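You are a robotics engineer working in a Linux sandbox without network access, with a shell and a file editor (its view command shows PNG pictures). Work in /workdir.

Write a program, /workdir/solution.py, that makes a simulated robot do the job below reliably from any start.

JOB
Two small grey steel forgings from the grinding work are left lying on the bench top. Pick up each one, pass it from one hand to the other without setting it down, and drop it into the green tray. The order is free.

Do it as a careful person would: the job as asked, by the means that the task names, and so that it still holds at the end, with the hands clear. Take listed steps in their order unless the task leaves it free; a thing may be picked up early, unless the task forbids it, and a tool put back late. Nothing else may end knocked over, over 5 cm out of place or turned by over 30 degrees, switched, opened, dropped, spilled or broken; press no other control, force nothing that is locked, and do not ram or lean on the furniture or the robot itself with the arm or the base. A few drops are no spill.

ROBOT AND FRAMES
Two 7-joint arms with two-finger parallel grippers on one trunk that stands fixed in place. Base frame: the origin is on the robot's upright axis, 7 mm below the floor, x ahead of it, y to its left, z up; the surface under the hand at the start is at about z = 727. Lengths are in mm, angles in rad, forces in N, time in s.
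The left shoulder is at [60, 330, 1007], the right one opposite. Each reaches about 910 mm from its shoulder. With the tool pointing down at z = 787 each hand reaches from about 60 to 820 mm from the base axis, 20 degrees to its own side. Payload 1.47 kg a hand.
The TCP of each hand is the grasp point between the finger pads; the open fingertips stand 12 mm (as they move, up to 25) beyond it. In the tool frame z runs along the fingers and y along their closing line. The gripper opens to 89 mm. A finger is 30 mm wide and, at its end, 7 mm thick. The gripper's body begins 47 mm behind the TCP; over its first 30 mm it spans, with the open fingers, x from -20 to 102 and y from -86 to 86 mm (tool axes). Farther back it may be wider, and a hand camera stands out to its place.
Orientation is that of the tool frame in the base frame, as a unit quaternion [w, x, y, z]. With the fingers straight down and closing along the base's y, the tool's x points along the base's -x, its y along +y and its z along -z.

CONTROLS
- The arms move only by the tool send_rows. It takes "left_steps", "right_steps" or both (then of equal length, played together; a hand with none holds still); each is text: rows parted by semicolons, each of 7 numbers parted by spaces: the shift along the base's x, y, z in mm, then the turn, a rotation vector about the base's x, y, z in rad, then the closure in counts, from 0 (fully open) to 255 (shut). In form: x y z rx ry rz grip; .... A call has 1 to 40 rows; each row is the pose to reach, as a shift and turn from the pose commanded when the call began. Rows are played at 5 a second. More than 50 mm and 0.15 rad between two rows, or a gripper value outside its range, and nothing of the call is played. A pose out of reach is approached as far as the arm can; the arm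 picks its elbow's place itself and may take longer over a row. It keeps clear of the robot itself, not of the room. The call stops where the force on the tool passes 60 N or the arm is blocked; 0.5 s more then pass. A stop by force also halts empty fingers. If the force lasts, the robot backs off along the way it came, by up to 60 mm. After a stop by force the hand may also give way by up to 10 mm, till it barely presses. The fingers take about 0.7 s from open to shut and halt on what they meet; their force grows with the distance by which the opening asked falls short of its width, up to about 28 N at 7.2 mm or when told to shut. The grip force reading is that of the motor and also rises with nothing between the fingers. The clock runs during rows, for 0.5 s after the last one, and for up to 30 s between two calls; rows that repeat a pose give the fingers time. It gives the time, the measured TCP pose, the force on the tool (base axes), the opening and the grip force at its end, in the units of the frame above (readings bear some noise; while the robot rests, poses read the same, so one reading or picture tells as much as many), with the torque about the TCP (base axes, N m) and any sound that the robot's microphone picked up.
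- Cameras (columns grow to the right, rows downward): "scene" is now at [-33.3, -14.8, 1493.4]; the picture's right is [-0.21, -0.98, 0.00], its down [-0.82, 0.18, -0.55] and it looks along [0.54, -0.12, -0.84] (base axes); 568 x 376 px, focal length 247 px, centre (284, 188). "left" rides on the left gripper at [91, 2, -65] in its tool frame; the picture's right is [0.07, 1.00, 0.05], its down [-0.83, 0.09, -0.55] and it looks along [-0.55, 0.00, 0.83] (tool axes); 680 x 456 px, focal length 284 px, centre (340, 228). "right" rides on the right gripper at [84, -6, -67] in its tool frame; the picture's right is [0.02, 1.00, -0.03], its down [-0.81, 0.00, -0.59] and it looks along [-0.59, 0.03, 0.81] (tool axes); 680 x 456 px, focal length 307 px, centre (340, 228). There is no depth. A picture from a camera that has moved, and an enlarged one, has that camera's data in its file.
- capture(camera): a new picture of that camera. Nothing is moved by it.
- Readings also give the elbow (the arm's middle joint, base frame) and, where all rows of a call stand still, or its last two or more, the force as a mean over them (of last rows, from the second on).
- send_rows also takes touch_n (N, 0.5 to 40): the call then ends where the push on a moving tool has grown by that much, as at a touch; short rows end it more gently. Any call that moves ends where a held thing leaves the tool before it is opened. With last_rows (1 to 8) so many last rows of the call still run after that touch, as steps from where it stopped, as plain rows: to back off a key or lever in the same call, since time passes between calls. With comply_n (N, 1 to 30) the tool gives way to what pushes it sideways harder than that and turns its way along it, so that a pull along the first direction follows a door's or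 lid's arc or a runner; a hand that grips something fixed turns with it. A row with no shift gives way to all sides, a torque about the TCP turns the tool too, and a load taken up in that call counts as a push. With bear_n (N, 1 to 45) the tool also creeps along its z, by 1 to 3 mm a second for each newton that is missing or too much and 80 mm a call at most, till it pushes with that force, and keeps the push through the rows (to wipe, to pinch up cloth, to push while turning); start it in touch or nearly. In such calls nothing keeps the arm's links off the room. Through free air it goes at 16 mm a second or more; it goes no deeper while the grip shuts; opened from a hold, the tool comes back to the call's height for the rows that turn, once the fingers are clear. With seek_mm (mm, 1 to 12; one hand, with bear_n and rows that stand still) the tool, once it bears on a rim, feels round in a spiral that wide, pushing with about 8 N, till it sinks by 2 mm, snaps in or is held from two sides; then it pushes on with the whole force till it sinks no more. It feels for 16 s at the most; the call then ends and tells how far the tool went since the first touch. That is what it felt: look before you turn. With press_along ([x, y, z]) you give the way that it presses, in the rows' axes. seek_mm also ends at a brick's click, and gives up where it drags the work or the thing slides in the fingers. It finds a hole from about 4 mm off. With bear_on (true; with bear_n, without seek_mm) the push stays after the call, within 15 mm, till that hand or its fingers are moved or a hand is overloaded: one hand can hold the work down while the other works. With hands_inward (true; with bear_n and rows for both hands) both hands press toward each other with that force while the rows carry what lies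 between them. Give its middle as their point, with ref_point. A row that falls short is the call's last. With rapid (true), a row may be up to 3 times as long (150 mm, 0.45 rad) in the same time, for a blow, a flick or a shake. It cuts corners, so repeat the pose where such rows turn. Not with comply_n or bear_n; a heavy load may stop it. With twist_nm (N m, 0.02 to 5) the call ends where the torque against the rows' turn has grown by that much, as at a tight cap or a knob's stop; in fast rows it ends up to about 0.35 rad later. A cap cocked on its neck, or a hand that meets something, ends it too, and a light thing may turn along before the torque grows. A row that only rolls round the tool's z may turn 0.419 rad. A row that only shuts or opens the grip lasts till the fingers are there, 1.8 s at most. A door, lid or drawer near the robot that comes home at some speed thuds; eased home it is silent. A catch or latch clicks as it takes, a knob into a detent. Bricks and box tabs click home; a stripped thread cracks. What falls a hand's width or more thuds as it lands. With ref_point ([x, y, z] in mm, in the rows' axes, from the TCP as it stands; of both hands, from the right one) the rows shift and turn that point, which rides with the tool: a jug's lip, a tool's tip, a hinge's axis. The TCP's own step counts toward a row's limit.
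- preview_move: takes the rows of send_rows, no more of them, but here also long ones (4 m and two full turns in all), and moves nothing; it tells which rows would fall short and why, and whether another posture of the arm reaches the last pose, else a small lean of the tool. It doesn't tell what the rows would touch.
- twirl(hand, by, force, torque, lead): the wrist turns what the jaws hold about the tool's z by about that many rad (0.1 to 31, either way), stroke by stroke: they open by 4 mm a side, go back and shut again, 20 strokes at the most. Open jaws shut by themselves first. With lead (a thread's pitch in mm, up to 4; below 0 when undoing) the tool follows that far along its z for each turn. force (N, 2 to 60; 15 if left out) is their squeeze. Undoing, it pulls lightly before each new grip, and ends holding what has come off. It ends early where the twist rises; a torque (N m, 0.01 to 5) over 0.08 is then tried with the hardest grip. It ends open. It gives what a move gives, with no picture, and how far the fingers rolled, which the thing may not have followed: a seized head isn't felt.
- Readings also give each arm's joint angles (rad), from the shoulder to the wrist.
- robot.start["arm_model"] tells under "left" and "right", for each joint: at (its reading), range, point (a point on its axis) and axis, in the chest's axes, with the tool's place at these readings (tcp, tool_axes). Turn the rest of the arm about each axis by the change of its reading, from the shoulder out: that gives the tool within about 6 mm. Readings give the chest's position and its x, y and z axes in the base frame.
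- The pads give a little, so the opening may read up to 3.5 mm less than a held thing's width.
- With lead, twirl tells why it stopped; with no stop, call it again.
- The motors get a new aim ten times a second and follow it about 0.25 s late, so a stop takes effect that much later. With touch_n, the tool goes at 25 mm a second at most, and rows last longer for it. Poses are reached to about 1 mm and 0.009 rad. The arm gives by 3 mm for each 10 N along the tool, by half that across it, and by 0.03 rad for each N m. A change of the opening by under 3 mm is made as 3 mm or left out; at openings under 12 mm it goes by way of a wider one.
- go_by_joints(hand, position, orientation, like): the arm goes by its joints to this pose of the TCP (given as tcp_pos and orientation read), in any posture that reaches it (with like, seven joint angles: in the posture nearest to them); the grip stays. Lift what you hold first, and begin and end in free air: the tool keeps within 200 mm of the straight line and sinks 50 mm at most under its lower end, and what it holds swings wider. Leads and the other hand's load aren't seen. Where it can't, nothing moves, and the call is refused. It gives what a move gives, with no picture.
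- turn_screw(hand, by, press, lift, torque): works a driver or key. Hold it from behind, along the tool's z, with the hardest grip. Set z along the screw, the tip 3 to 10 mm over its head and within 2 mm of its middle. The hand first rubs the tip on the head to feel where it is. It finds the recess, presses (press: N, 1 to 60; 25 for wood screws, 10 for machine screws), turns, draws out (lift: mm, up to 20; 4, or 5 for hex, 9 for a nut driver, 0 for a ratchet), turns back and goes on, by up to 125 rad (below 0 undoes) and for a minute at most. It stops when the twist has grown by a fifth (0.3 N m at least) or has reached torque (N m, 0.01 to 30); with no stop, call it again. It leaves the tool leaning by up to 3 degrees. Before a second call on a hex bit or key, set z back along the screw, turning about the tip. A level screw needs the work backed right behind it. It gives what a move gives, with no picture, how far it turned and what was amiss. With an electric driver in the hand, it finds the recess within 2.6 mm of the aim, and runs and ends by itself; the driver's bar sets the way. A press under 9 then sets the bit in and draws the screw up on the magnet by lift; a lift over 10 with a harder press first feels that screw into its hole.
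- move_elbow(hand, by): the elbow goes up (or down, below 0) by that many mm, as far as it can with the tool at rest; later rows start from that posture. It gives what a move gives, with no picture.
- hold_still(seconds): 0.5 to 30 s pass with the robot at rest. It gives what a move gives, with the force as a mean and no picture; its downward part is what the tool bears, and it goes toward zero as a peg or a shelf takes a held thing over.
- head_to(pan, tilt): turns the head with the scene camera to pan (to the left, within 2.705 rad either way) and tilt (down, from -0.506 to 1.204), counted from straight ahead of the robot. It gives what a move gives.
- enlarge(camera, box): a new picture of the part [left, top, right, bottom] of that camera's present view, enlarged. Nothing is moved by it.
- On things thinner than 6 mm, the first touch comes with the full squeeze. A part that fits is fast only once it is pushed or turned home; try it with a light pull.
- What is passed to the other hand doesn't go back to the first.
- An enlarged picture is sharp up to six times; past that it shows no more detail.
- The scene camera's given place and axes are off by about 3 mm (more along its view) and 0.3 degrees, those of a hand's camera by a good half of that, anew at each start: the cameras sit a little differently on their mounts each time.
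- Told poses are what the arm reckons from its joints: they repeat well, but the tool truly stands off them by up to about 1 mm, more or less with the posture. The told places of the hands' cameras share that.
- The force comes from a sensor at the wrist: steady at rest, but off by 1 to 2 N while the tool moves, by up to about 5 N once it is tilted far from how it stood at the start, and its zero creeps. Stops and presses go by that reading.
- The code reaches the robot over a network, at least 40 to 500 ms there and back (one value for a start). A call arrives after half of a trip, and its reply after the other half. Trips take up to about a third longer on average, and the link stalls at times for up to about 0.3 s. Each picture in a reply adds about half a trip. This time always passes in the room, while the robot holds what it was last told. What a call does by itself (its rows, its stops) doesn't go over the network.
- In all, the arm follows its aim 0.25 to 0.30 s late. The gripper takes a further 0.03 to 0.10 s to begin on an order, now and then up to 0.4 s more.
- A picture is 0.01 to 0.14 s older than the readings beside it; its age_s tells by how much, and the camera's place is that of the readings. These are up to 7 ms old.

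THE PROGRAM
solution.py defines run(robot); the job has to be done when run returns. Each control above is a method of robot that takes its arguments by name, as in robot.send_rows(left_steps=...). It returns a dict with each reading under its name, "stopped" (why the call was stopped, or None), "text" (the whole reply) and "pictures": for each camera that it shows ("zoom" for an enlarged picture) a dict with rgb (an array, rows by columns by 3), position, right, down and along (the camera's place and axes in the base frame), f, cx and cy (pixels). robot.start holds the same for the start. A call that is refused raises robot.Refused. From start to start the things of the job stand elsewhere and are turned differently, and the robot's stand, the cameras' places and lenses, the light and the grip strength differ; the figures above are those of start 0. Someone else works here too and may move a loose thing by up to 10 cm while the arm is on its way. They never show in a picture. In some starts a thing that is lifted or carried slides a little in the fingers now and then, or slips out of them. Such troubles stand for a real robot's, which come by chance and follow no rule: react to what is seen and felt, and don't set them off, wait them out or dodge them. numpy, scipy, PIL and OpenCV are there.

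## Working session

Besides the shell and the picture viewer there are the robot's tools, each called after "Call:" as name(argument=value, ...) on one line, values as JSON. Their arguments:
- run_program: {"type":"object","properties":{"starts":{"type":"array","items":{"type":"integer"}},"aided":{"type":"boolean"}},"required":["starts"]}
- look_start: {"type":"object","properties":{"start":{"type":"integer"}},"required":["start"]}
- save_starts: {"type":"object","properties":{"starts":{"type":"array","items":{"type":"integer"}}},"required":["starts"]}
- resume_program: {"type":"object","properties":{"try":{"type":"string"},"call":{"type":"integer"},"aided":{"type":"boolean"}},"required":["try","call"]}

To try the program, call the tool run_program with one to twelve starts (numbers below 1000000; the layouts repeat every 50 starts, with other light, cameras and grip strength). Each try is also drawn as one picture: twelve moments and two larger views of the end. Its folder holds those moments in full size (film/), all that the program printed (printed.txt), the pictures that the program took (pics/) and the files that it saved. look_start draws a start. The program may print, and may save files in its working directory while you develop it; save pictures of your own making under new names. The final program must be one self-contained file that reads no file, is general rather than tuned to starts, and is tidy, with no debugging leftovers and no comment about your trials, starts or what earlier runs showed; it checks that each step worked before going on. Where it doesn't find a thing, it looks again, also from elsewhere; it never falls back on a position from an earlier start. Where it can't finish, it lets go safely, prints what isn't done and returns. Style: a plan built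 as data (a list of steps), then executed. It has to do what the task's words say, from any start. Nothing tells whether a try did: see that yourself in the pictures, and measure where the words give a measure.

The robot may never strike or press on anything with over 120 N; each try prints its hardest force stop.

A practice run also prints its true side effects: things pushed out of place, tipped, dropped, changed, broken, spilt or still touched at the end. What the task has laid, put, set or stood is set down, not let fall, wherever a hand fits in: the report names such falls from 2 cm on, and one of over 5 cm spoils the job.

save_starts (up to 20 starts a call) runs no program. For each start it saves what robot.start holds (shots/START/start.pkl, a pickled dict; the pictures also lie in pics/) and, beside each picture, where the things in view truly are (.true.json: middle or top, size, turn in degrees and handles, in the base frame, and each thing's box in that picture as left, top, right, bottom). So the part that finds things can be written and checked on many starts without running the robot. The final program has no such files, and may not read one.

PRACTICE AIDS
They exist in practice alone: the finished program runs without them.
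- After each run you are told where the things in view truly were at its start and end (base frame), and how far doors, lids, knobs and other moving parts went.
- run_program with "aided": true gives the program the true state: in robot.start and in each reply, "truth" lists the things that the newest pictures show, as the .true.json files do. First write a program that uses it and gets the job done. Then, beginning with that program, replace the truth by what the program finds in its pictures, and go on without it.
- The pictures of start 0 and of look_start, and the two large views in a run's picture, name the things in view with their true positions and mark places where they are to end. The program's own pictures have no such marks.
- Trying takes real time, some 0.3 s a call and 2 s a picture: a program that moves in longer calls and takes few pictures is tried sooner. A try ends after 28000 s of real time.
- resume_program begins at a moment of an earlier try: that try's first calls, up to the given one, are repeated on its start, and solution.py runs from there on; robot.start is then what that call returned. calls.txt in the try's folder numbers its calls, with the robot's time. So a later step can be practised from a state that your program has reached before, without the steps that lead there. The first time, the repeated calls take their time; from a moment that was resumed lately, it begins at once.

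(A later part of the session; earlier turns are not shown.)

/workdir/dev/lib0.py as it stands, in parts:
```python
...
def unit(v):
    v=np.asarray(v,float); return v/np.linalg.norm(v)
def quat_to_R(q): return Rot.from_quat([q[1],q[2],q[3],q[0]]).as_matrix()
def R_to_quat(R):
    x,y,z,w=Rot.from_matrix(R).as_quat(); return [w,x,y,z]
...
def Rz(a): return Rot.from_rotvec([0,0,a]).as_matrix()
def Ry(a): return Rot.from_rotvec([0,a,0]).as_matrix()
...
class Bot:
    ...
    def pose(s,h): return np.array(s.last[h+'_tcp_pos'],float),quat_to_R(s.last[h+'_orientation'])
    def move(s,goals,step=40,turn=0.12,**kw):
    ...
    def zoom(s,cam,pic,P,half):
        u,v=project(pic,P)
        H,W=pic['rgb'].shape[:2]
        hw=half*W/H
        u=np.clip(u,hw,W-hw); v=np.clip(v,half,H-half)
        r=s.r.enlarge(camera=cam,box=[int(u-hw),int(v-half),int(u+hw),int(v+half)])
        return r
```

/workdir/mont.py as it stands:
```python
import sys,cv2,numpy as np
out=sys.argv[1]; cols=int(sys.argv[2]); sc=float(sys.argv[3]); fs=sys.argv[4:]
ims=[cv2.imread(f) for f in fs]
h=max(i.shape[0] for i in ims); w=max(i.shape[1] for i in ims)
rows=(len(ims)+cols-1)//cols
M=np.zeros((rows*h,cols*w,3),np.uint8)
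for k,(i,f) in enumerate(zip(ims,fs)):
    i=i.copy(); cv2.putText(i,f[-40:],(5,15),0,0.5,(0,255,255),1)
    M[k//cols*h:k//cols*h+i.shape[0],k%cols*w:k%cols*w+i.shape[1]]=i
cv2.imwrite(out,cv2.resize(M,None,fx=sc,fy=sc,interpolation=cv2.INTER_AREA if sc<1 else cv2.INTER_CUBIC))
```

Call:
run_program(starts=[0], aided=true)

```text
start 0: the program ran to its end; ended at 19 s after 23 calls; force stops 0; side effects: none; picture: runs/003_start0/film.png
truly, at the start (base frame, mm): rocker forging middle [794.0, 59.0, 734.0], turned -22.0 degrees; green tray for ground parts middle [365.0, -224.0, 741.0], turned -31.0 degrees; rocker forging middle [765.0, -30.0, 734.0], turned 7.0 degrees; flat file middle [522.0, 187.0, 734.0], turned -62.0 degrees; blue tray for rough parts middle [563.0, -110.0, 741.0], turned -91.0 degrees; taped finger guard middle [571.0, 260.0, 735.0], turned -21.0 degrees; left work glove middle [651.0, 159.0, 733.0]; taped finger guard middle [655.0, -135.0, 735.0], turned 97.0 degrees; blackened wad of tape middle [712.0, -228.0, 736.0], turned -91.0 degrees; blackened wad of tape middle [673.0, -6.0, 735.0], turned -100.0 degrees; right work glove middle [752.0, -317.0, 733.0]; taped finger guard middle [735.0, -163.0, 735.0], turned 53.0 degrees; spanner middle [690.0, 298.0, 731.0], turned -11.0 degrees; mobile phone middle [808.0, 175.0, 755.0], turned -109.0 degrees; taped finger guard middle [800.0, -155.0, 735.0], turned -16.0 degrees; right bench drawer middle [392.0, -60.0, 617.0], slid to 0.0 (shut 0.0, open 280.0)
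truly, at the end (base frame, mm): rocker forging middle [794.0, 59.0, 734.0], turned -22.0 degrees; green tray for ground parts middle [365.0, -224.0, 741.0], turned -31.0 degrees; rocker forging middle [765.0, -30.0, 734.0], turned 7.0 degrees; left work glove middle [651.0, 159.0, 733.0]; blackened wad of tape middle [673.0, -6.0, 735.0], turned -100.0 degrees; phone side key middle [806.0, 135.0, 755.0], slid to -0.0 (shut 0.0, open 1.0); mobile phone middle [808.0, 175.0, 755.0], turned -109.0 degrees; taped finger guard middle [571.0, 260.0, 735.0], turned -21.0 degrees; flat file middle [522.0, 187.0, 734.0], turned -62.0 degrees; blue tray for rough parts middle [563.0, -110.0, 741.0], turned -91.0 degrees; orange tape roll middle [814.0, 199.0, 739.0], turned -91.0 degrees; taped finger guard middle [655.0, -135.0, 735.0], turned 97.0 degrees; spanner middle [690.0, 298.0, 731.0], turned -11.0 degrees; taped finger guard middle [735.0, -163.0, 735.0], turned 53.0 degrees; taped finger guard middle [800.0, -155.0, 735.0], turned -16.0 degrees; brown tape roll middle [881.0, 269.0, 751.0], turned -91.0 degrees
truly, parts that move: right bench drawer slides from 0 (shut) to 280 (open) mm: 0 at the start, 0 to 0 on the way, 0 at the end; phone side key slides from 0 (shut) to 1 (open) mm: -0 at the start, -0 to -0 on the way, -0 at the end
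, 743.0]}, {'name': 'mobile phone', 'centre': [808.0, 175.0, 755.0], 'size': [75.0, 160.0, 9.0], 'yaw': -109.0, 'tilt': 0, 'foot_top_z': [751.0, 760.0]}, {'name': 'orange tape roll', 'centre': [814.0, 199.0, 739.0], 'size': [72.0, 70.0, 24.0], 'yaw': -91.0, 'tilt': 0, 'foot_top_z': [727.0, 751.0]}, {'name': 'spanner', 'centre': [690.0, 298.0, 731.0], 'size': [174.0, 30.0, 9.0], 'yaw': -11.0, 'tilt': 1, 'foot_top_z': [725.0, 736.0], 'handles': [[690.0, 297.0, 731.0]]}, {'name': 'taped finger guard', 'centre': [655.0, -135.0, 735.0], 'size': [40.0, 21.0, 16.0], 'yaw': 97.0, 'tilt': 0, 'foot_top_z': [727.0, 743.0]}, {'name': 'brown tape roll', 'centre': [881.0, 269.0, 751.0], 'size': [89.0, 87.0, 48.0], 'yaw': -91.0, 'tilt': 0, 'foot_top_z': [727.0, 775.0]}, {'name': 'taped finger guard', 'centre': [571.0, 260.0, 735.0], 'size': [40.0, 21.0, 16.0], 'yaw': -21.0, 'tilt': 0, 'foot_top_z': [727.0, 743.0]}, {'name': 'taped finger guard', 'centre': [735.0, -163.0, 735.0], 'size': [40.0, 21.0, 16.0], 'yaw': 53.0, 'tilt': 0, 'foot_top_z': [727.0, 743.0]}, {'name': 'taped finger guard', 'centre': [800.0, -155.0, 735.0], 'size': [40.0, 21.0, 16.0], 'yaw': -16.0, 'tilt': 0, 'foot_top_z': [727.0, 743.0]}, {'name': 'blue tray for rough parts', 'centre': [563.0, -110.0, 741.0], 'size': [190.0, 125.0, 28.0], 'yaw': -91.0, 'tilt': 0, 'foot_top_z': [727.0, 755.0]}, {'name': 'scrap of finger tape', 'centre': [948.0, 255.0, 729.0], 'size': [17.0, 15.0, 4.0], 'yaw': 89.0, 'tilt': 180, 'foot_top_z': [727.0, 730.0]}], 'pictures': {}}
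move left [634.4  84.2 904.7] [0.2 0.1 0.3] 0.003 None 88.7 [0.85, 0.415, -0.571, 2.253, -0.45, -0.422, -2.592] []
move left [634.4  84.1 904.8] None None None 74.7 [0.85, 0.415, -0.571, 2.253, -0.45, -0.422, -2.59] []
40 74.7 0.0 12.1
move left [634.4  84.1 904.7] None None None 60.8 [0.85, 0.415, -0.571, 2.253, -0.45, -0.422, -2.59] []
80 60.8 0.1 13.2
move left [634.4  84.1 904.8] None None None 46.8 [0.85, 0.415, -0.571, 2.253, -0.45, -0.422, -2.59] []
120 46.8 0.0 14.2
move left [634.4  84.1 904.7] None None None 32.9 [0.85, 0.415, -0.571, 2.253, -0.45, -0.422, -2.59] []
160 32.9 0.0 15.3
move left [634.4  84.1 904.7] None None None 18.9 [0.85, 0.415, -0.571, 2.253, -0.45, -0.422, -2.59] []
200 18.9 0.1 16.4
move left [634.4  84.1 904.7] None None None 8.1 [0.85, 0.415, -0.571, 2.253, -0.45, -0.422, -2.59] []
230 8.1 0.1 17.4
move left [634.4  84.1 904.7] None None None 0.0 [0.85, 0.415, -0.571, 2.253, -0.45, -0.422, -2.59] []
255 0.0 22.7 18.4
```

```bash
cd /workdir && ls runs/003_start0 runs/003_start0/*/; cut -c1-700 runs/003_start0/printed.txt; cat runs/003_start0/calls.txt | cut -c1-200
```

```text
runs/003_start0:
calls.txt
film
film.png
pics
printed.txt
solution.py

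runs/003_start0/film/:
00_0s.png
01_0s.png
02_6s.png
03_6s.png
04_6s.png
05_11s.png
06_11s.png
07_16s.png
08_16s.png
09_16s.png
10_19s.png
11_19s.png

runs/003_start0/pics/:
000_left.json
000_left.png
000_right.json
000_right.png
000_scene.json
000_scene.png
001_zoom.json
001_zoom.png
003_left.json
003_left.png
004_zoom.json
004_zoom.png
005_zoom.json
005_zoom.png
008_left.json
008_left.png
009_zoom.json
009_zoom.png
010_zoom.json
010_zoom.png
012_left.json
012_left.png
013_zoom.json
013_zoom.png
014_zoom.json
014_zoom.png
[{'name': 'rocker forging', 'centre': [794.0, 59.0, 734.0], 'size': [53.0, 26.0, 15.0], 'yaw': -22.0, 'tilt': 7, 'foot_top_z': [723.0, 745.0]}, {'name': 'green tray for ground parts', 'centre': [365.0, -224.0, 741.0], 'size': [190.0, 125.0, 28.0], 'yaw': -31.0, 'tilt': 0, 'foot_top_z': [727.0, 755.0]}, {'name': 'rocker forging', 'centre': [765.0, -30.0, 734.0], 'size': [53.0, 26.0, 15.0], 'yaw': 7.0, 'tilt': 7, 'foot_top_z': [723.0, 745.0]}, {'name': 'flat file', 'centre': [522.0, 187.0, 734.0], 'size': [250.0, 25.0, 25.0], 'yaw': -62.0, 'tilt': 3, 'foot_top_z': [716.0, 753.0]}, {'name': 'blue tray for rough parts', 'centre': [563.0, -110.0, 741.0], 'size': [190.0, 125.0, 28.0], 'yaw': -91.0
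6.04 times; it has an f, cx and cy of its own {'position': array([ -33.3,  -14.8, 1493.4]), 'right': array([-0.2106, -0.9776,  0.    ]), 'down': array([-0.8177,  0.1762, -0.548 ]), 'along': array([ 0.5357, -0.1154, -0.8365]), 'f': 1493.0, 'cx': 568.0, 'cy': 532.4, 'age_s': 0.039, 'rgb': (376, 568, 3)}
move left [683.7  98.6 844.7] [-0.3 -0.4  0.7] 0.006 None 88.7 [0.188, 0.827, 0.267, 1.206, -0.216, 1.14, -3.054] []
time: 3.0
left_tcp_pos: [683.7, 98.6, 844.7]
left_orientation: [-0.002, 0.187, 0.982, 0.001]
left_force: [-0.5, -0.3, -0.3]
left_torque: [0.04, -0.06, 0.0]
left_gripper_width: 88.7
left_gripper_force: 0.1
left_joint angles: [0.188, 0.827, 0.267, 1.206, -0.216, 1.14, -3.054]
left_elbow: [302.9, 270.0, 1168.1]
right_tcp_pos: [479.0, -276.6, 996.0]
right_orientation: [0.0, 0.0, 1.0, 0.0]
right_force: [0.0, 0.0, -0.2]
right_torque: [0.01, -0.01, 0.0]
right_gripper_width: 88.7
right_gripper_force: 0.2
right_joint angles: [1.564, -0.627, -1.178, 2.108, -0.588, 1.346, -2.529]
right_elbow: [107.1, -486.1, 1256.1]
left joints allow a turn about the tool's z of: [0.0, -6.283]
chest position: [-0.2, 0.1, 1006.9]
chest axes: [[1.0, 0.0, 0.0], [0.0, 1.0, 0.0], [0.0, 0.0, 1.0]]
head pan, tilt: [-0.213, 0.991]
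taken dict_keys(['stopped', 'text', 'taken', 'truth', 'pictures'])
move left [749.5  77.4 803.2] [ 0.5  0.4 -0.8] 0.01 None 88.7 [0.065, 0.864, 0.335, 1.499, -0.534, 0.342, -2.843] []
move left [734.2  84.1 784.4] [0.2 0.1 0.4] 0.003 None 88.7 [0.543, 0.92, -0.363, 1.768, -0.487, -0.494, -2.517] []
{'stopped': None, 'text': 'left hand would fall short: row 1, 2 (row 1: joint 7 at its end (1 is at the shoulder); short by 35.0 mm and 0.0 rad; no clear posture reaches the last pose from here)', 'left hand would fall short': 'row 1, 2 (row 1: joint 7 at its end (1 is at the shoulder); short by 35.0 mm and 0.0 rad; no clear posture reaches the last pose from here)', 'truth': [{'name': 'rocker forging', 'centre': [794.0, 59.0, 734.0], 'size': [53.0, 26.0, 15.0], 'yaw': -22.0, 'tilt': 7, 'foot_top_z': [723.0, 745.0]}, {'name': 'green tray for ground parts', 'centre': [365.0, -224.0, 741.0], 'size': [190.0, 125.0, 28.0], 'yaw': -31.0, 'tilt': 0, 'foot_top_z': [727.0, 755.0]}, {'name': 'rocker 
{'stopped': None, 'text': 'every row is in reach', 'every row is in reach': '', 'truth': [{'name': 'rocker forging', 'centre': [794.0, 59.0, 734.0], 'size': [53.0, 26.0, 15.0], 'yaw': -22.0, 'tilt': 7, 'foot_top_z': [723.0, 745.0]}, {'name': 'green tray for ground parts', 'centre': [365.0, -224.0, 741.0], 'size': [190.0, 125.0, 28.0], 'yaw': -31.0, 'tilt': 0, 'foot_top_z': [727.0, 755.0]}, {'name': 'rocker forging', 'centre': [765.0, -30.0, 734.0], 'size': [53.0, 26.0, 15.0], 'yaw': 7.0, 'tilt': 7, 'foot_top_z': [723.0, 745.0]}, {'name': 'phone side key', 'centre': [806.0, 135.0, 755.0], 'handles': [[806.0, 135.0, 755.0]], 'moves': 'slides', 'axis': [0.32, 0.95, 0.0], 'now': -0.0, 'shut_open
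move left [634.4  84.2 904.7] [0.2 0.1 0.3] 0.003 None 88.7 [0.85, 0.415, -0.571, 2.253, -0.45, -0.422, -2.592] []
move left [634.4  84.1 904.8] None None None 74.7 [0.85, 0.415, -0.571, 2.253, -0.45, -0.422, -2.59] []
40 74.7 0.0 12.1
move left [634.4  84.1 904.7] None None None 60.8 [0.85, 0.415, -0.571, 2.253, -0.45, -0.422, -2.59] []
80 60.8 0.1 13.2
move left [634.4  84.1 904.8] None None None 46.8 [0.85, 0.415, -0.571, 2.253, -0.45, -0.422, -2.59] []
120 46.8 0.0 14.2
move left [634.4  84.1 904.7] None None None 32.9 [0.85, 0.415, -0.571, 2.253, -0.45, -0.422, -2.59] []
160 32.9 0.0 15.3
move left [634.4  84.1 904.7] None None None 18.9 [0.85, 0.415, -0.571, 2.253, -0.45, -0.422, -2.59] []
200 18.9 0.1 16.4
move left [634.4  84.1 904.7] None None None 8.1 [0.85, 0.415, -0.571, 2.253, -0.45, -0.422, -2.59] []
230 8.1 0.1 17.4
move left [634.4  84.1 904.7] None None None 0.0 [0.85, 0.415, -0.571, 2.253, -0.45, -0.422, -2.59] []
255 0.0 22.7 18.4
1 0.1 s enlarge
2 3.0 s send_rows
3 3.1 s capture
4 3.3 s enlarge
5 3.5 s enlarge
6 6.0 s send_rows
7 6.1 s capture
8 6.2 s enlarge
9 6.4 s enlarge
10 8.1 s send_rows
11 8.2 s capture
12 8.4 s enlarge
13 8.6 s enlarge
14 8.7 s preview_move
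15 8.8 s preview_move
16 11.1 s send_rows
17 12.1 s send_rows
18 13.2 s send_rows
19 14.2 s send_rows
20 15.3 s send_rows
21 16.4 s send_rows
22 17.4 s send_rows
23 18.4 s send_rows
```

View /workdir/runs/003_start0/film.png

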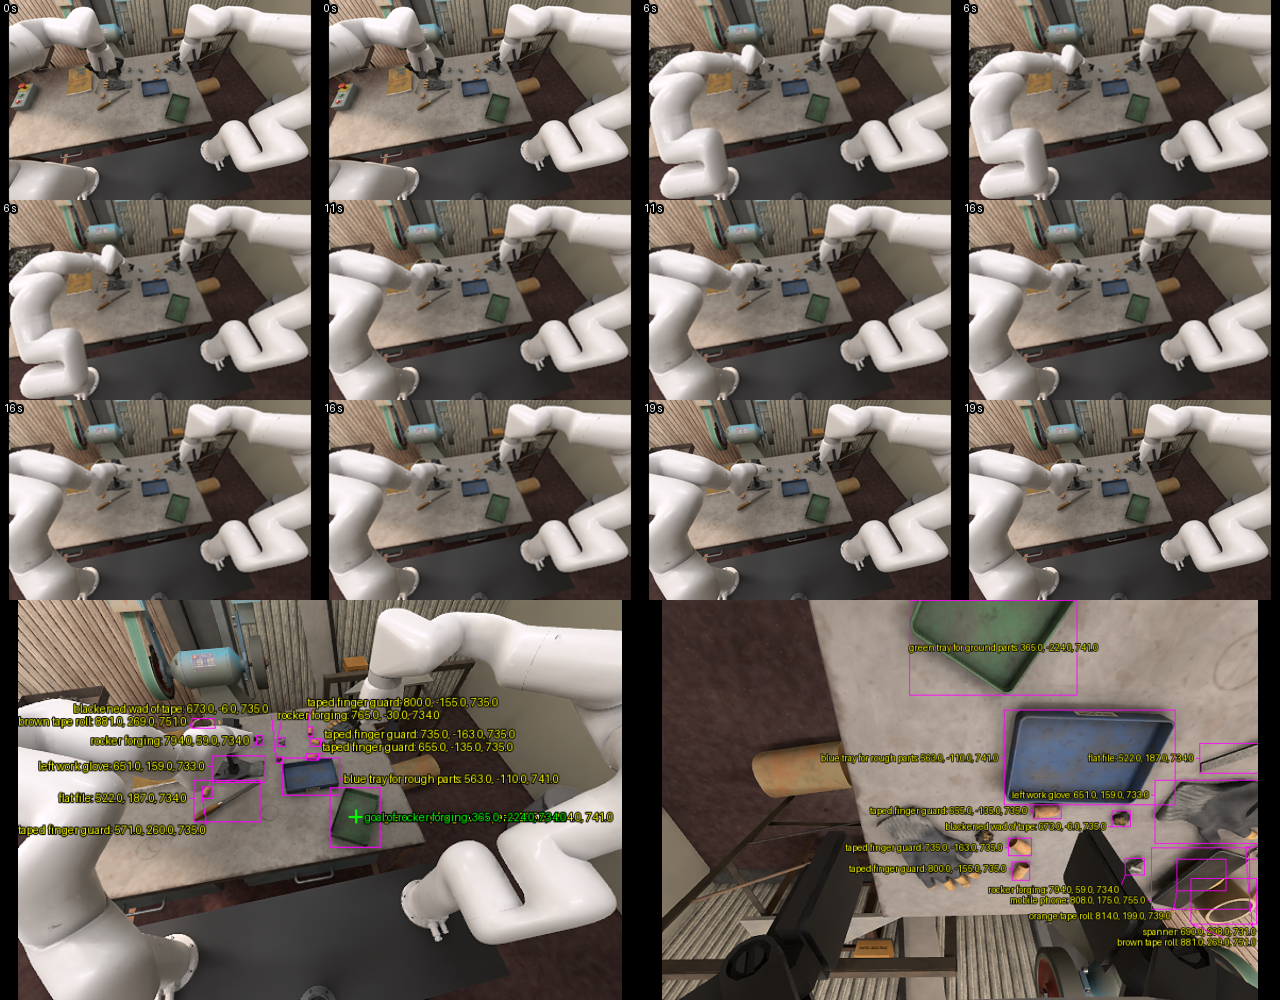

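```bash
cd /workdir && python3 mont.py /tmp/m.png 3 0.9 runs/003_start0/pics/{003_left,004_zoom,005_zoom,008_left,009_zoom,010_zoom,012_left,013_zoom,001_zoom}.png
```

```text
(no output)
```

View /tmp/m.png

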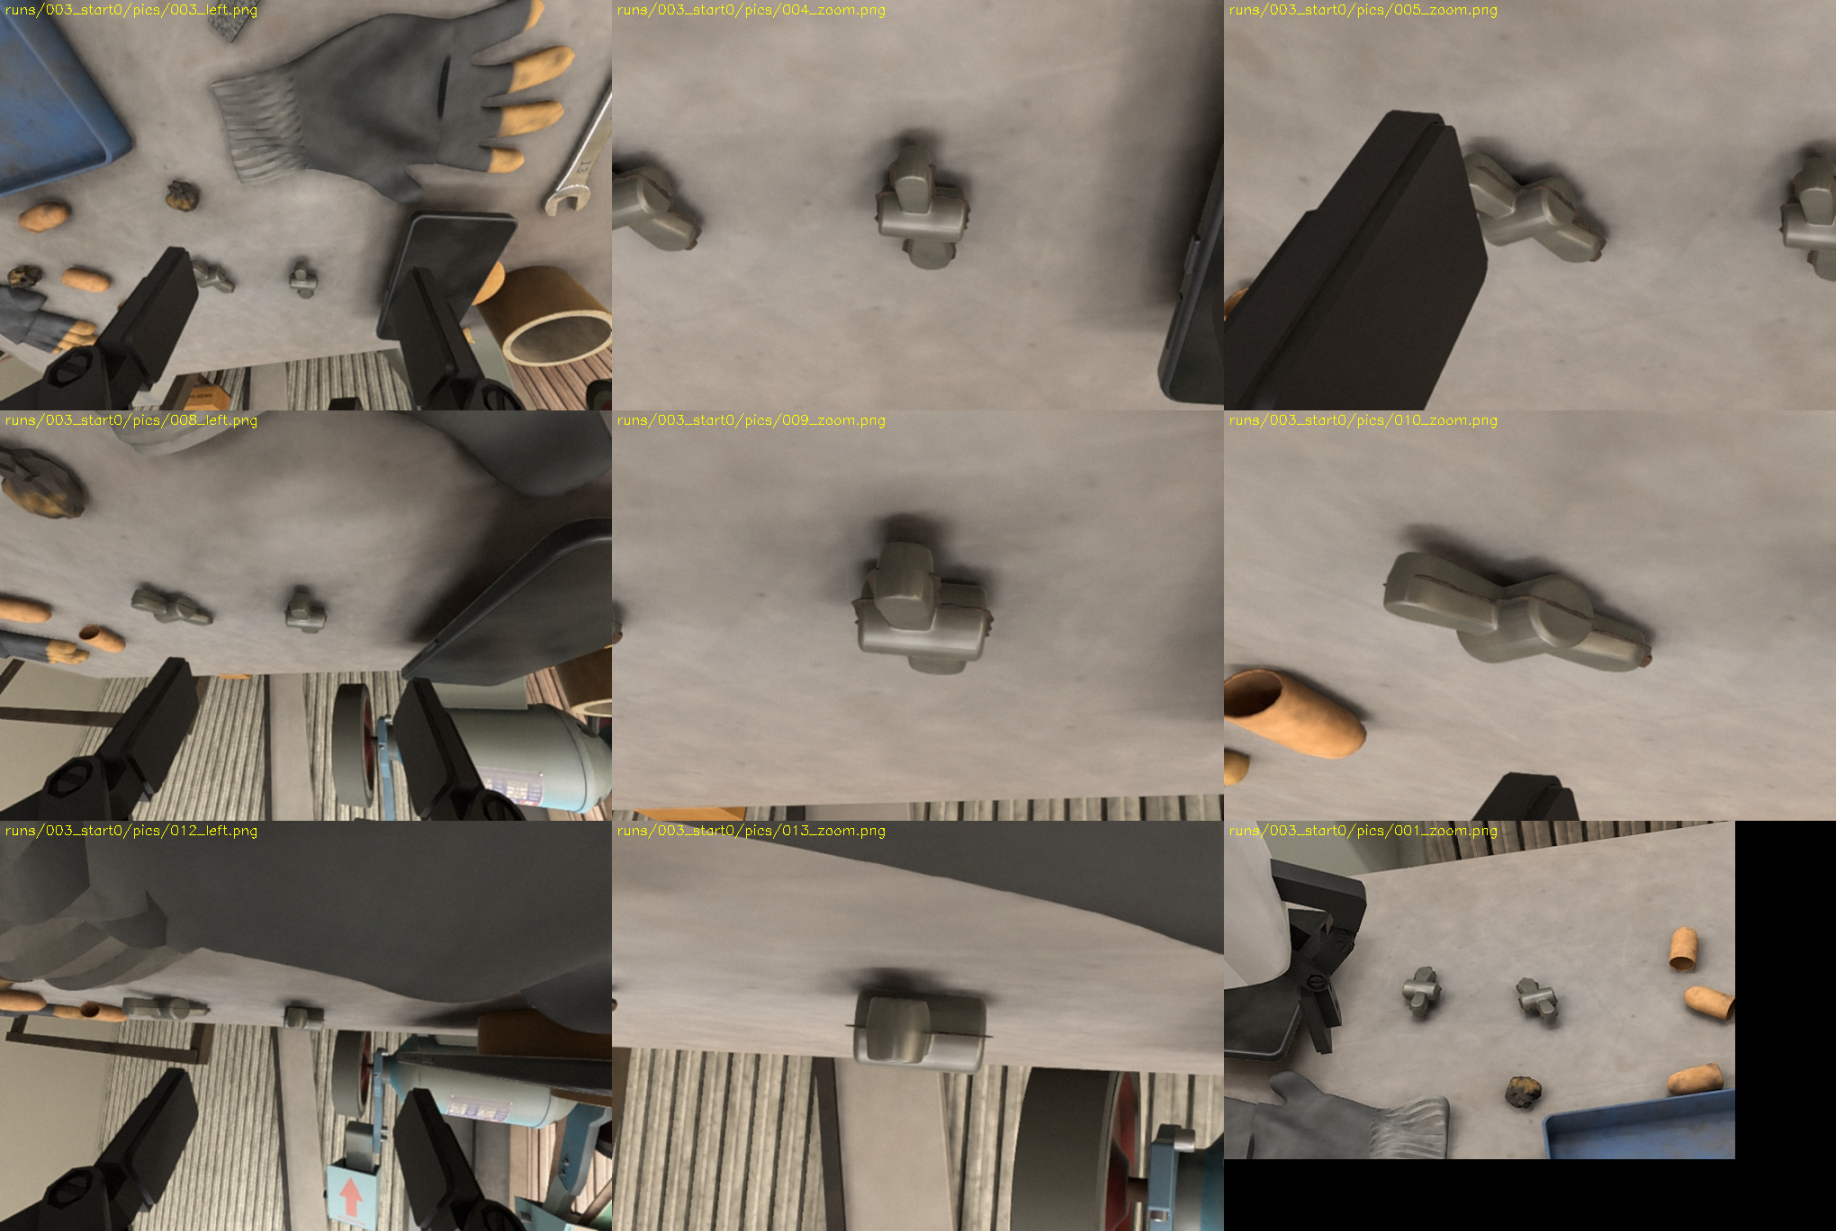

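```bash
cd /workdir && cat > dev/kin.py <<'E'
import sys; sys.path.insert(0,'/workdir/dev')
from lib0 import *
from scipy.optimize import least_squares
st=pickle.load(open('/workdir/shots/0/start.pkl','rb'))
AM=st['arm_model']; CH=np.array(st['chest position'])
def fk(h,q):
    m=AM[h]; R=np.eye(3); t=np.zeros(3); pts=[]
    for i in range(7):
        p=np.array(m['point'][i]); a=unit(m['axis'][i])
        pts.append(R@p+t+CH)
        Ri=Rot.from_rotvec(a*(q[i]-m['at'][i])).as_matrix()
        t=R@(p-Ri@p)+t; R=R@Ri
    return R@np.array(m['tcp'])+t+CH, R@np.array(m['tool_axes']).T, np.array(pts)
def ik(h,p,R,q0,w=0.5):
    lo,hi=np.array(AM[h]['range']).T
    q0=np.array(q0,float)
    def f(q):
        p1,R1,_=fk(h,q)
        return np.r_[p1-p,300*Rot.from_matrix(R1@R.T).as_rotvec(),w*(q-q0)]
    r=least_squares(f,np.clip(q0,lo+1e-3,hi-1e-3),bounds=(lo,hi))
    return r.x,np.linalg.norm(r.fun[:6])
FLIP=np.diag([1.,-1,-1])
if __name__=='__main__':
    np.set_printoptions(precision=2,suppress=True,linewidth=200)
    print(fk('left',[0.188, 0.827, 0.267, 1.206, -0.216, 1.14, -3.054])[0])
    for s in range(30):
        t=pickle.load(open(f'/workdir/shots/{s}/start.pkl','rb'))
        cam=[]
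        for h in ('left','right'):
            R=quat_to_R(t[h+'_orientation']); c=t['pictures'][h]
            cam+= [R.T@(c['position']-t[h+'_tcp_pos']), R.T@c['along'], c['f']]
        print(s,t['left_joint angles'],t['right_joint angles'],*cam,t['pictures']['scene']['f'])
    for h,sg in (('left',1),('right',-1)):
        for p,yaw,t in [([500,230*sg,900],-0.2*sg,0.3),([450,300*sg,950],0,0.3),([785,60*sg,750],-0.4*sg,0.35),([785,60*sg,750],-0.9*sg,0.45),([755,30*sg,750],0.2*sg,0.4)]:
            q,e=ik(h,np.array(p),Rz(yaw)@Ry(-t)@FLIP,[0,0,0,1.9,0,1,0])
            print(h,p,q,round(e,2),fk(h,q)[2][3])
E
python3 dev/kin.py
```

```text
[683.58  98.07 845.21]
0 [0.361, -0.058, 0.086, 1.95, 0.005, 1.25, -2.697] [1.564, -0.627, -1.178, 2.108, -0.588, 1.346, -2.529] [ 90.6   2.  -65.3] [-0.55 -0.    0.83] 284.2 [ 83.8  -5.7 -67. ] [-0.59  0.03  0.81] 306.9 247.1
1 [0.794, -0.188, -0.555, 2.119, -0.106, 1.185, -2.857] [1.157, -0.316, -0.658, 2.14, -0.201, 1.26, -2.555] [ 89.41   5.72 -70.1 ] [-0.49 -0.03  0.87] 328.7 [ 85.   -3.6 -70.5] [-0.47  0.06  0.88] 300.9 220.1
2 [0.908, -0.283, -0.431, 2.042, -0.12, 1.36, -2.625] [1.148, -0.302, -0.63, 2.047, -0.18, 1.342, -2.559] [ 91.3  -3.4 -69.7] [-0.53 -0.    0.85] 342.2 [ 88.19  -5.54 -67.61] [-0.52 -0.07  0.85] 306.4 217.7
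3 [1.408, -0.351, -1.025, 2.161, -0.323, 1.187, -2.604] [1.803, -0.773, -1.379, 1.951, -0.766, 1.428, -2.508] [ 85.9   3.2 -66.7] [-0.58 -0.    0.81] 349.4 [ 91.39   4.78 -67.5 ] [-0.48  0.    0.88] 347.1 247.0
4 [0.883, -0.253, -0.4, 2.042, -0.099, 1.335, -2.627] [1.588, -0.623, -1.161, 2.224, -0.599, 1.257, -2.424] [ 94.43  -5.39 -70.41] [-0.48 -0.02  0.88] 301.2 [ 85.8   -5.03 -64.49] [-0.57  0.04  0.82] 339.1 230.7
5 [-0.229, 0.145, -0.496, 1.613, 0.068, 1.401, 2.414] [1.754, -0.562, -1.37, 1.939, -0.562, 1.363, -2.592] [ 88.    -2.29 -68.2 ] [-0.47  0.01  0.88] 307.2 [ 88.5   -2.38 -70.5 ] [-0.58  0.05  0.81] 352.2 247.3
6 [-0.585, 0.127, -0.063, 1.7, 0.009, 1.314, 2.492] [1.548, -0.646, -1.176, 2.194, -0.618, 1.288, -2.489] [ 89.9  -0.4 -68.7] [-0.47  0.03  0.88] 330.0 [ 85.8   3.4 -70.8] [-0.55 -0.05  0.84] 355.2 231.8
7 [0.892, -0.312, -0.644, 2.231, -0.202, 1.173, -2.791] [0.869, -0.154, -0.356, 2.035, -0.059, 1.253, -2.609] [ 81.7   0.7 -64.9] [-0.47 -0.07  0.88] 289.1 [ 84.49   3.79 -69.12] [-0.48  0.06  0.87] 337.5 235.4
8 [2.231, -0.773, -1.625, 1.639, -0.777, 1.485, -2.471] [1.145, -0.312, -0.62, 1.998, -0.183, 1.405, -2.566] [ 84.81  -5.83 -68.1 ] [-0.46 -0.    0.89] 326.7 [ 85.91   5.31 -66.24] [-0.5  -0.03  0.87] 290.4 235.8
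9 [1.264, -0.442, -0.759, 2.196, -0.312, 1.29, -2.498] [1.145, -0.394, -0.637, 2.082, -0.236, 1.388, -2.552] [ 91.9  -1.5 -69.6] [-0.56 -0.03  0.82] 323.2 [ 83.8  -3.3 -65.8] [-0.51  0.05  0.86] 313.5 288.0
10 [1.232, -0.684, -0.709, 2.197, -0.429, 1.504, -2.464] [1.159, -0.274, -0.658, 2.15, -0.176, 1.215, -2.557] [ 84.92  -2.72 -69.35] [-0.5   0.02  0.87] 336.0 [ 88.42   5.98 -68.79] [-0.47 -0.04  0.88] 334.8 276.1
11 [1.257, -0.463, -0.721, 2.089, -0.302, 1.417, -2.503] [1.147, -0.414, -0.651, 2.133, -0.251, 1.353, -2.548] [ 88.4   -4.43 -65.19] [-0.56 -0.    0.83] 322.7 [ 89.13   0.93 -67.12] [-0.49 -0.05  0.87] 334.9 234.6
12 [2.189, -0.764, -1.641, 1.731, -0.775, 1.405, -2.461] [0.485, -0.094, 0.033, 2.014, 0.003, 1.222, -2.627] [ 89.07   0.38 -64.58] [-0.53  0.03  0.85] 341.8 [ 82.1   -0.24 -65.7 ] [-0.53 -0.    0.85] 289.1 295.4
13 [-0.082, 0.072, 0.295, 1.976, -0.024, 1.098, -2.92] [1.155, -0.253, -0.639, 2.089, -0.157, 1.262, -2.559] [ 88.55  -4.78 -70.18] [-0.45  0.02  0.89] 313.2 [ 87.9   -1.04 -67.  ] [-0.5   0.03  0.87] 300.8 233.5
14 [0.902, -0.333, -0.648, 2.217, -0.213, 1.204, -2.782] [0.482, -0.087, 0.031, 2.075, 0.003, 1.152, -2.63] [ 85.   -0.4 -70.2] [-0.56  0.05  0.83] 343.6 [ 86.49  -3.27 -70.9 ] [-0.47 -0.01  0.88] 356.3 250.9
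15 [1.62, -0.672, -1.124, 2.07, -0.602, 1.431, -2.449] [1.152, -0.396, -0.674, 2.194, -0.248, 1.271, -2.546] [ 89.3  -1.7 -68. ] [-0.55 -0.03  0.84] 317.6 [ 89.6    6.08 -64.99] [-0.5   0.04  0.86] 281.3 282.6
16 [1.604, -0.723, -1.094, 2.073, -0.63, 1.471, -2.435] [0.93, -0.164, -0.426, 2.098, -0.072, 1.194, -2.606] [ 85.57  -0.5  -67.27] [-0.54  0.02  0.84] 312.1 [ 89.4   2.5 -65.6] [-0.52  0.02  0.85] 354.0 225.6
17 [-0.138, 0.421, 0.506, 1.557, -0.213, 1.22, -2.738] [1.604, -0.578, -1.234, 1.977, -0.548, 1.405, -2.613] [ 86.39  -4.37 -67.  ] [-0.55 -0.01  0.84] 346.6 [ 91.     3.63 -66.79] [-0.5   0.02  0.87] 313.3 230.8
18 [1.443, -0.525, -0.84, 2.07, -0.387, 1.45, -2.419] [1.145, -0.44, -0.667, 2.199, -0.276, 1.306, -2.543] [ 89.4    1.15 -66.4 ] [-0.52  0.05  0.85] 328.3 [ 85.99   2.87 -66.2 ] [-0.54 -0.02  0.84] 295.2 246.1
19 [1.431, -0.59, -0.826, 2.098, -0.424, 1.478, -2.403] [1.147, -0.33, -0.628, 2.035, -0.194, 1.379, -2.559] [ 89.4   5.4 -69.3] [-0.45  0.04  0.89] 290.6 [ 85.9    4.53 -66.99] [-0.57  0.05  0.82] 324.8 243.6
20 [0.068, 0.066, 0.141, 2.002, -0.01, 1.075, -2.925] [2.089, -0.611, -1.478, 1.939, -0.63, 1.323, -2.332] [ 89.6    0.58 -67.9 ] [-0.48  0.02  0.88] 356.6 [ 90.19  -2.74 -69.11] [-0.52  0.06  0.85] 295.4 216.9
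21 [0.831, -0.178, -0.326, 1.963, -0.058, 1.346, -2.62] [1.48, -0.674, -1.176, 2.091, -0.627, 1.389, -2.615] [ 82.2   3.4 -66. ] [-0.54 -0.06  0.84] 348.2 [ 85.01  -3.63 -65.3 ] [-0.49  0.03  0.87] 326.1 261.0
22 [-0.471, 0.147, -0.257, 1.815, 0.042, 1.183, 2.402] [1.127, -0.538, -0.635, 2.138, -0.311, 1.457, -2.543] [ 88.06   2.38 -66.38] [-0.5  -0.02  0.87] 301.3 [ 86.1  -5.8 -68.2] [-0.53 -0.01  0.85] 332.0 215.2
23 [1.443, -0.534, -0.827, 2.042, -0.387, 1.487, -2.417] [-0.639, 0.632, 1.152, 1.525, -0.585, 1.365, -2.578] [ 90.8    2.53 -67.3 ] [-0.46 -0.04  0.89] 335.0 [ 93.76   0.51 -69.49] [-0.46  0.03  0.89] 296.4 279.5
24 [0.836, -0.197, -0.34, 1.991, -0.068, 1.337, -2.623] [1.538, -0.665, -1.243, 2.059, -0.635, 1.377, -2.621] [ 92.1    0.28 -67.6 ] [-0.48  0.    0.88] 284.8 [ 87.14   3.55 -64.13] [-0.47 -0.01  0.88] 316.4 219.8
25 [0.852, -0.216, -0.374, 2.119, -0.086, 1.227, -2.628] [1.155, -0.286, -0.648, 2.11, -0.18, 1.267, -2.559] [ 90.49  -3.35 -64.31] [-0.57  0.02  0.82] 281.5 [ 91.54  -3.54 -68.51] [-0.45 -0.02  0.89] 299.1 289.2
26 [1.276, -0.403, -0.724, 2.026, -0.264, 1.429, -2.51] [1.147, -0.38, -0.642, 2.093, -0.229, 1.365, -2.552] [ 82.6   -0.03 -64.3 ] [-0.5  -0.06  0.86] 285.6 [ 92.2  -1.2 -69.8] [-0.56 -0.01  0.83] 304.6 229.2
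27 [0.808, -0.155, -0.316, 2.112, -0.052, 1.178, -2.625] [1.15, -0.34, -0.644, 2.098, -0.208, 1.323, -2.553] [ 85.31  -3.43 -67.  ] [-0.49 -0.03  0.87] 296.1 [ 86.9  -2.  -69.2] [-0.56  0.03  0.83] 287.0 215.3
28 [1.433, -0.579, -0.815, 2.058, -0.412, 1.51, -2.41] [-0.792, 0.52, 1.262, 1.693, -0.511, 1.312, -2.574] [ 89.29  -2.68 -64.1 ] [-0.55 -0.02  0.83] 331.3 [ 94.41  -4.01 -69.7 ] [-0.45 -0.05  0.89] 296.9 216.0
29 [0.892, -0.262, -0.415, 2.087, -0.11, 1.297, -2.621] [1.593, -0.599, -1.208, 1.983, -0.564, 1.422, -2.595] [ 85.1   1.  -70.3] [-0.5  -0.02  0.87] 321.0 [ 91.6    0.37 -67.4 ] [-0.56 -0.04  0.83] 306.8 223.7
left [500, 230, 900] [ 0.12 -0.14  0.11  2.51  0.02  0.47  0.02] 0.0 [  69.71  323.04 1304.3 ]
left [450, 300, 950] [ 0.03 -0.45  0.06  2.62  0.    0.67  0.08] 0.0 [ -20.69  329.1  1293.46]
left [785, 60, 750] [ 0.32  1.15  0.07  1.   -0.06  0.64 -0.02] 0.0 [ 333.27  236.77 1078.34]
left [785, 60, 750] [ 0.13  1.17  0.32  1.04 -0.02  0.6  -0.68] 0.0 [ 344.31  276.46 1075.99]
left [755, 30, 750] [ 0.58  1.11 -0.21  1.09 -0.12  0.64  0.8 ] 0.0 [ 304.24  182.77 1091.39]
right [500, -230, 900] [ 0.12 -0.14  0.11  2.51  0.02  0.47  0.01] 0.0 [  69.57 -322.86 1304.28]
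right [450, -300, 950] [ 0.03 -0.45  0.06  2.62  0.    0.67  0.08] 0.0 [ -20.83 -328.89 1293.4 ]
right [785, -60, 750] [ 0.32  1.15  0.07  1.   -0.06  0.64 -0.02] 0.0 [ 333.23 -236.7  1078.53]
right [785, -60, 750] [ 0.13  1.17  0.32  1.04 -0.02  0.6  -0.68] 0.0 [ 344.29 -276.39 1076.05]
right [755, -30, 750] [ 0.58  1.11 -0.21  1.1  -0.12  0.64  0.8 ] 0.0 [ 304.15 -182.63 1091.66]
```

```bash
cd /workdir && cat >> dev/lib0.py <<'E'
FLIP=np.diag([1.,-1,-1])
def counts(w): return int(np.clip(round((88.7-w)/0.349),0,255))
def tip(w): return np.sqrt(55**2-(w/2-8.9)**2)-30
def frame(z,x):
    z=unit(z); x=unit(np.asarray(x,float)-z*(z@np.asarray(x,float))); return np.column_stack([x,np.cross(z,x),z])
E
cat dev/lib0.py > solution.py; cat >> solution.py <<'E'
def run(robot):
    b=Bot(robot)
    T=robot.start['truth']
    F=[t for t in T if 'forging' in t['name']]
    zt=[t for t in T if 'green tray' in t['name']][0]['foot_top_z'][0]
    for h,sg in (('left',1),('right',-1)):
        b.last=robot.go_by_joints(hand=h,position=[480,300*sg,950],orientation=R_to_quat(Ry(-0.3)@FLIP),like=[0.03,-0.35,0.06,2.5,0,0.67,0.08])
        print(b.last['time'],b.last[h+'_tcp_pos'],b.last[h+'_joint angles'],b.last['stopped'])
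    robot.capture(camera='scene')
    for f in F[::-1]:
        c=np.array(f['centre'])
        R=Rz(-0.4)@Ry(-0.6)@FLIP
        b.move({'left':(c+[0,0,190]-R@[90.6,2,-65.3],R,0)})
        r=robot.capture(camera='left')
        b.zoom('left',r['pictures']['left'],c,50)
    yaw=np.radians(f['yaw']); t=0.35
    R=Rz(yaw)@Ry(-t)@FLIP
    X=Rz(yaw)[:,0]
    corner=np.r_[c[:2],zt]-6*X
    w=50
    b.move({'left':(corner+[0,0,25]-R@[-15,0,tip(w)],R,counts(w))})
    robot.capture(camera='left')
    r=b.move({'left':(corner+[0,0,-5]-R@[-15,0,tip(w)],R,None)},step=3,touch_n=4)
    p,R1=b.pose('left'); print('touch corner z',(p+R1@[-15,0,tip(w)])[2],zt,r['left_force'],r['text'][:200])
    r=b.move({'left':(corner+[0,0,1.5]-R@[-15,0,tip(24)],R,None)})
    r=b.move({'left':(corner+[0,0,1.5]-R@[-15,0,tip(24)],R,None)})
    r=b.move({'left':(None,None,255)}); print(r['left_force'],r['left_gripper_force'])
    r=robot.capture(camera='left')
    p,R=b.pose('left')
    r=b.move({'left':(p+[-20,0,80],R,None)}); print(r['left_force'],r['left_gripper_force'])
    s=0.5**.5
    H=np.array([480,0,zt+170])
    RA=frame([0,-s,-s],[1,0,0])
    b.move({'left':(H-RA@[0,0,20],RA,None)})
    r=robot.capture(camera='left')
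    b.zoom('left',r['pictures']['left'],H,90)
    RB=frame([0,0.26,-0.97],[0,-1,0])
    b.move({'right':(H-150*np.array([0,s,-s])-RB@[83.8,-5.7,-67],RB,0)})
    r=robot.capture(camera='right')
    b.zoom('right',r['pictures']['right'],H,90)
    r=robot.capture(camera='scene')
    b.zoom('scene',r['pictures']['scene'],H,40)
E
```

```text
(no output)
```

Call:
run_program(starts=[0], aided=true)

```text
start 0: the program ran to its end; ended at 32 s after 25 calls; force stops 0; side effects: rocker is still touched; picture: runs/004_start0/film.png
truly, at the start (base frame, mm): rocker forging middle [794.0, 59.0, 734.0], turned -22.0 degrees; green tray for ground parts middle [365.0, -224.0, 741.0], turned -31.0 degrees; rocker forging middle [765.0, -30.0, 734.0], turned 7.0 degrees; flat file middle [522.0, 187.0, 734.0], turned -62.0 degrees; blue tray for rough parts middle [563.0, -110.0, 741.0], turned -91.0 degrees; taped finger guard middle [571.0, 260.0, 735.0], turned -21.0 degrees; left work glove middle [651.0, 159.0, 733.0]; taped finger guard middle [655.0, -135.0, 735.0], turned 97.0 degrees; blackened wad of tape middle [712.0, -228.0, 736.0], turned -91.0 degrees; blackened wad of tape middle [673.0, -6.0, 735.0], turned -100.0 degrees; right work glove middle [752.0, -317.0, 733.0]; taped finger guard middle [735.0, -163.0, 735.0], turned 53.0 degrees; spanner middle [690.0, 298.0, 731.0], turned -11.0 degrees; mobile phone middle [808.0, 175.0, 755.0], turned -109.0 degrees; taped finger guard middle [800.0, -155.0, 735.0], turned -16.0 degrees; right bench drawer middle [392.0, -60.0, 617.0], slid to 0.0 (shut 0.0, open 280.0)
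truly, at the end (base frame, mm): rocker forging middle [472.0, -3.0, 893.0], turned -20.0 degrees; green tray for ground parts middle [365.0, -224.0, 741.0], turned -31.0 degrees; blue tray for rough parts middle [563.0, -110.0, 741.0], turned -91.0 degrees; blackened wad of tape middle [673.0, -6.0, 735.0], turned -100.0 degrees; flat file middle [522.0, 187.0, 734.0], turned -62.0 degrees; left work glove middle [651.0, 159.0, 733.0]; taped finger guard middle [655.0, -135.0, 735.0], turned 97.0 degrees; right bench drawer middle [392.0, -60.0, 617.0], slid to 0.0 (shut 0.0, open 280.0); taped finger guard middle [571.0, 260.0, 735.0], turned -21.0 degrees; taped finger guard middle [735.0, -163.0, 735.0], turned 53.0 degrees; blackened wad of tape middle [712.0, -228.0, 736.0], turned -91.0 degrees; phone side key middle [806.0, 135.0, 755.0], slid to -0.0 (shut 0.0, open 1.0); mobile phone middle [808.0, 175.0, 755.0], turned -109.0 degrees; spanner middle [690.0, 298.0, 731.0], turned -11.0 degrees; taped finger guard middle [800.0, -155.0, 735.0], turned -16.0 degrees; orange tape roll middle [814.0, 199.0, 739.0], turned -91.0 degrees
truly, parts that move: right bench drawer slides from 0 (shut) to 280 (open) mm: 0 at the start, 0 to 0 on the way, 0 at the end; left bench drawer slides from 0 (shut) to 280 (open) mm: 0 at the start, 0 to 0 on the way, 0 at the end; phone side key slides from 0 (shut) to 1 (open) mm: -0 at the start, -0 to -0 on the way, -0 at the end
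3.9 [480.0, 299.8, 949.6] [-0.017, -0.337, 0.098, 2.534, 0.014, 0.644, 0.07] None
7.7 [479.5, -300.1, 949.8] [0.028, -0.34, 0.051, 2.536, -0.009, 0.644, 0.086] None
move left [730.6 -13.2 819.3] [-0.3  0.2  0.4] 0.005 None 88.7 [0.377, 0.843, 0.103, 1.489, -0.407, 0.234, 0.393] []
move left [760.   74.5 818.6] [ 0.1 -1.1 -0.3] 0.003 None 88.7 [0.145, 0.831, 0.22, 1.545, -0.38, 0.192, 0.197] []
move left [794.8  61.1 779.4] [0.5 2.2 1. ] 0.004 None 49.9 [0.216, 1.161, 0.262, 0.92, -0.302, 0.738, 0.084] []
move left [795.4  59.1 753.6] [1.1 0.2 5.2] 0.002 stopped in row 11 (left hand): the force on the tool changed by as much as was asked; the commanded pose now lies on the row's line, as far along as the tool got 49.9 [0.227, 1.218, 0.251, 0.885, -0.304, 0.714, 0.084] []
touch corner z 727.2338941396267 727.0 [-0.6, 0.1, 0.1] time: 18.7
left_tcp_pos: [795.4, 59.1, 753.6]
left_orientation: [0.033, 0.966, -0.189, 0.171]
left_force: [-0.6, 0.1, 0.1]
left_torque: [0.0, -0.1, 0.02]
left_gripper_width: 49.9
left_gripper_force: 0
move left [792.6  58.  756.3] [-1.  -1.2 -0.7] 0.004 None 49.9 [0.229, 1.197, 0.248, 0.918, -0.304, 0.703, 0.101] []
move left [792.9  59.6 757.8] [-0.7  0.4  0.8] 0.005 None 49.9 [0.223, 1.194, 0.251, 0.92, -0.304, 0.703, 0.089] []
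move left [792.8  59.3 757.6] None None None 26.0 [0.223, 1.194, 0.251, 0.92, -0.304, 0.703, 0.087] []
[-0.3, -0.3, -0.1] 27.9
move left [773.6  60.1 837.4] [ 0.8  0.8 -0.2] 0.0 None 26.0 [0.199, 0.965, 0.269, 1.11, -0.288, 0.747, 0.106] []
[-0.2, 0.0, -1.0] 28.0
move left [479.5  13.  909.9] [-0.5 -1.1 -1.2] 0.01 None 26.0 [-0.66, 0.274, 1.162, 2.255, 0.871, 0.588, -0.25] []
move right [474.2  -7.9 959.5] [-0.1 -0.1 -0.5] 0.004 None 88.7 [0.152, 0.098, 0.447, 2.009, 0.22, 0.908, 2.042] []
```

```bash
cd /workdir && ls runs/004_start0/pics/*.png; python3 mont.py /tmp/m.png 3 0.9 $(ls runs/004_start0/pics/*.png | tail -12)
```

```text
runs/004_start0/pics/000_left.png
runs/004_start0/pics/000_right.png
runs/004_start0/pics/000_scene.png
runs/004_start0/pics/004_scene.png
runs/004_start0/pics/006_left.png
runs/004_start0/pics/007_zoom.png
runs/004_start0/pics/010_left.png
runs/004_start0/pics/011_zoom.png
runs/004_start0/pics/013_left.png
runs/004_start0/pics/019_left.png
runs/004_start0/pics/023_left.png
runs/004_start0/pics/024_zoom.png
runs/004_start0/pics/027_right.png
runs/004_start0/pics/028_zoom.png
runs/004_start0/pics/029_scene.png
runs/004_start0/pics/030_zoom.png
```

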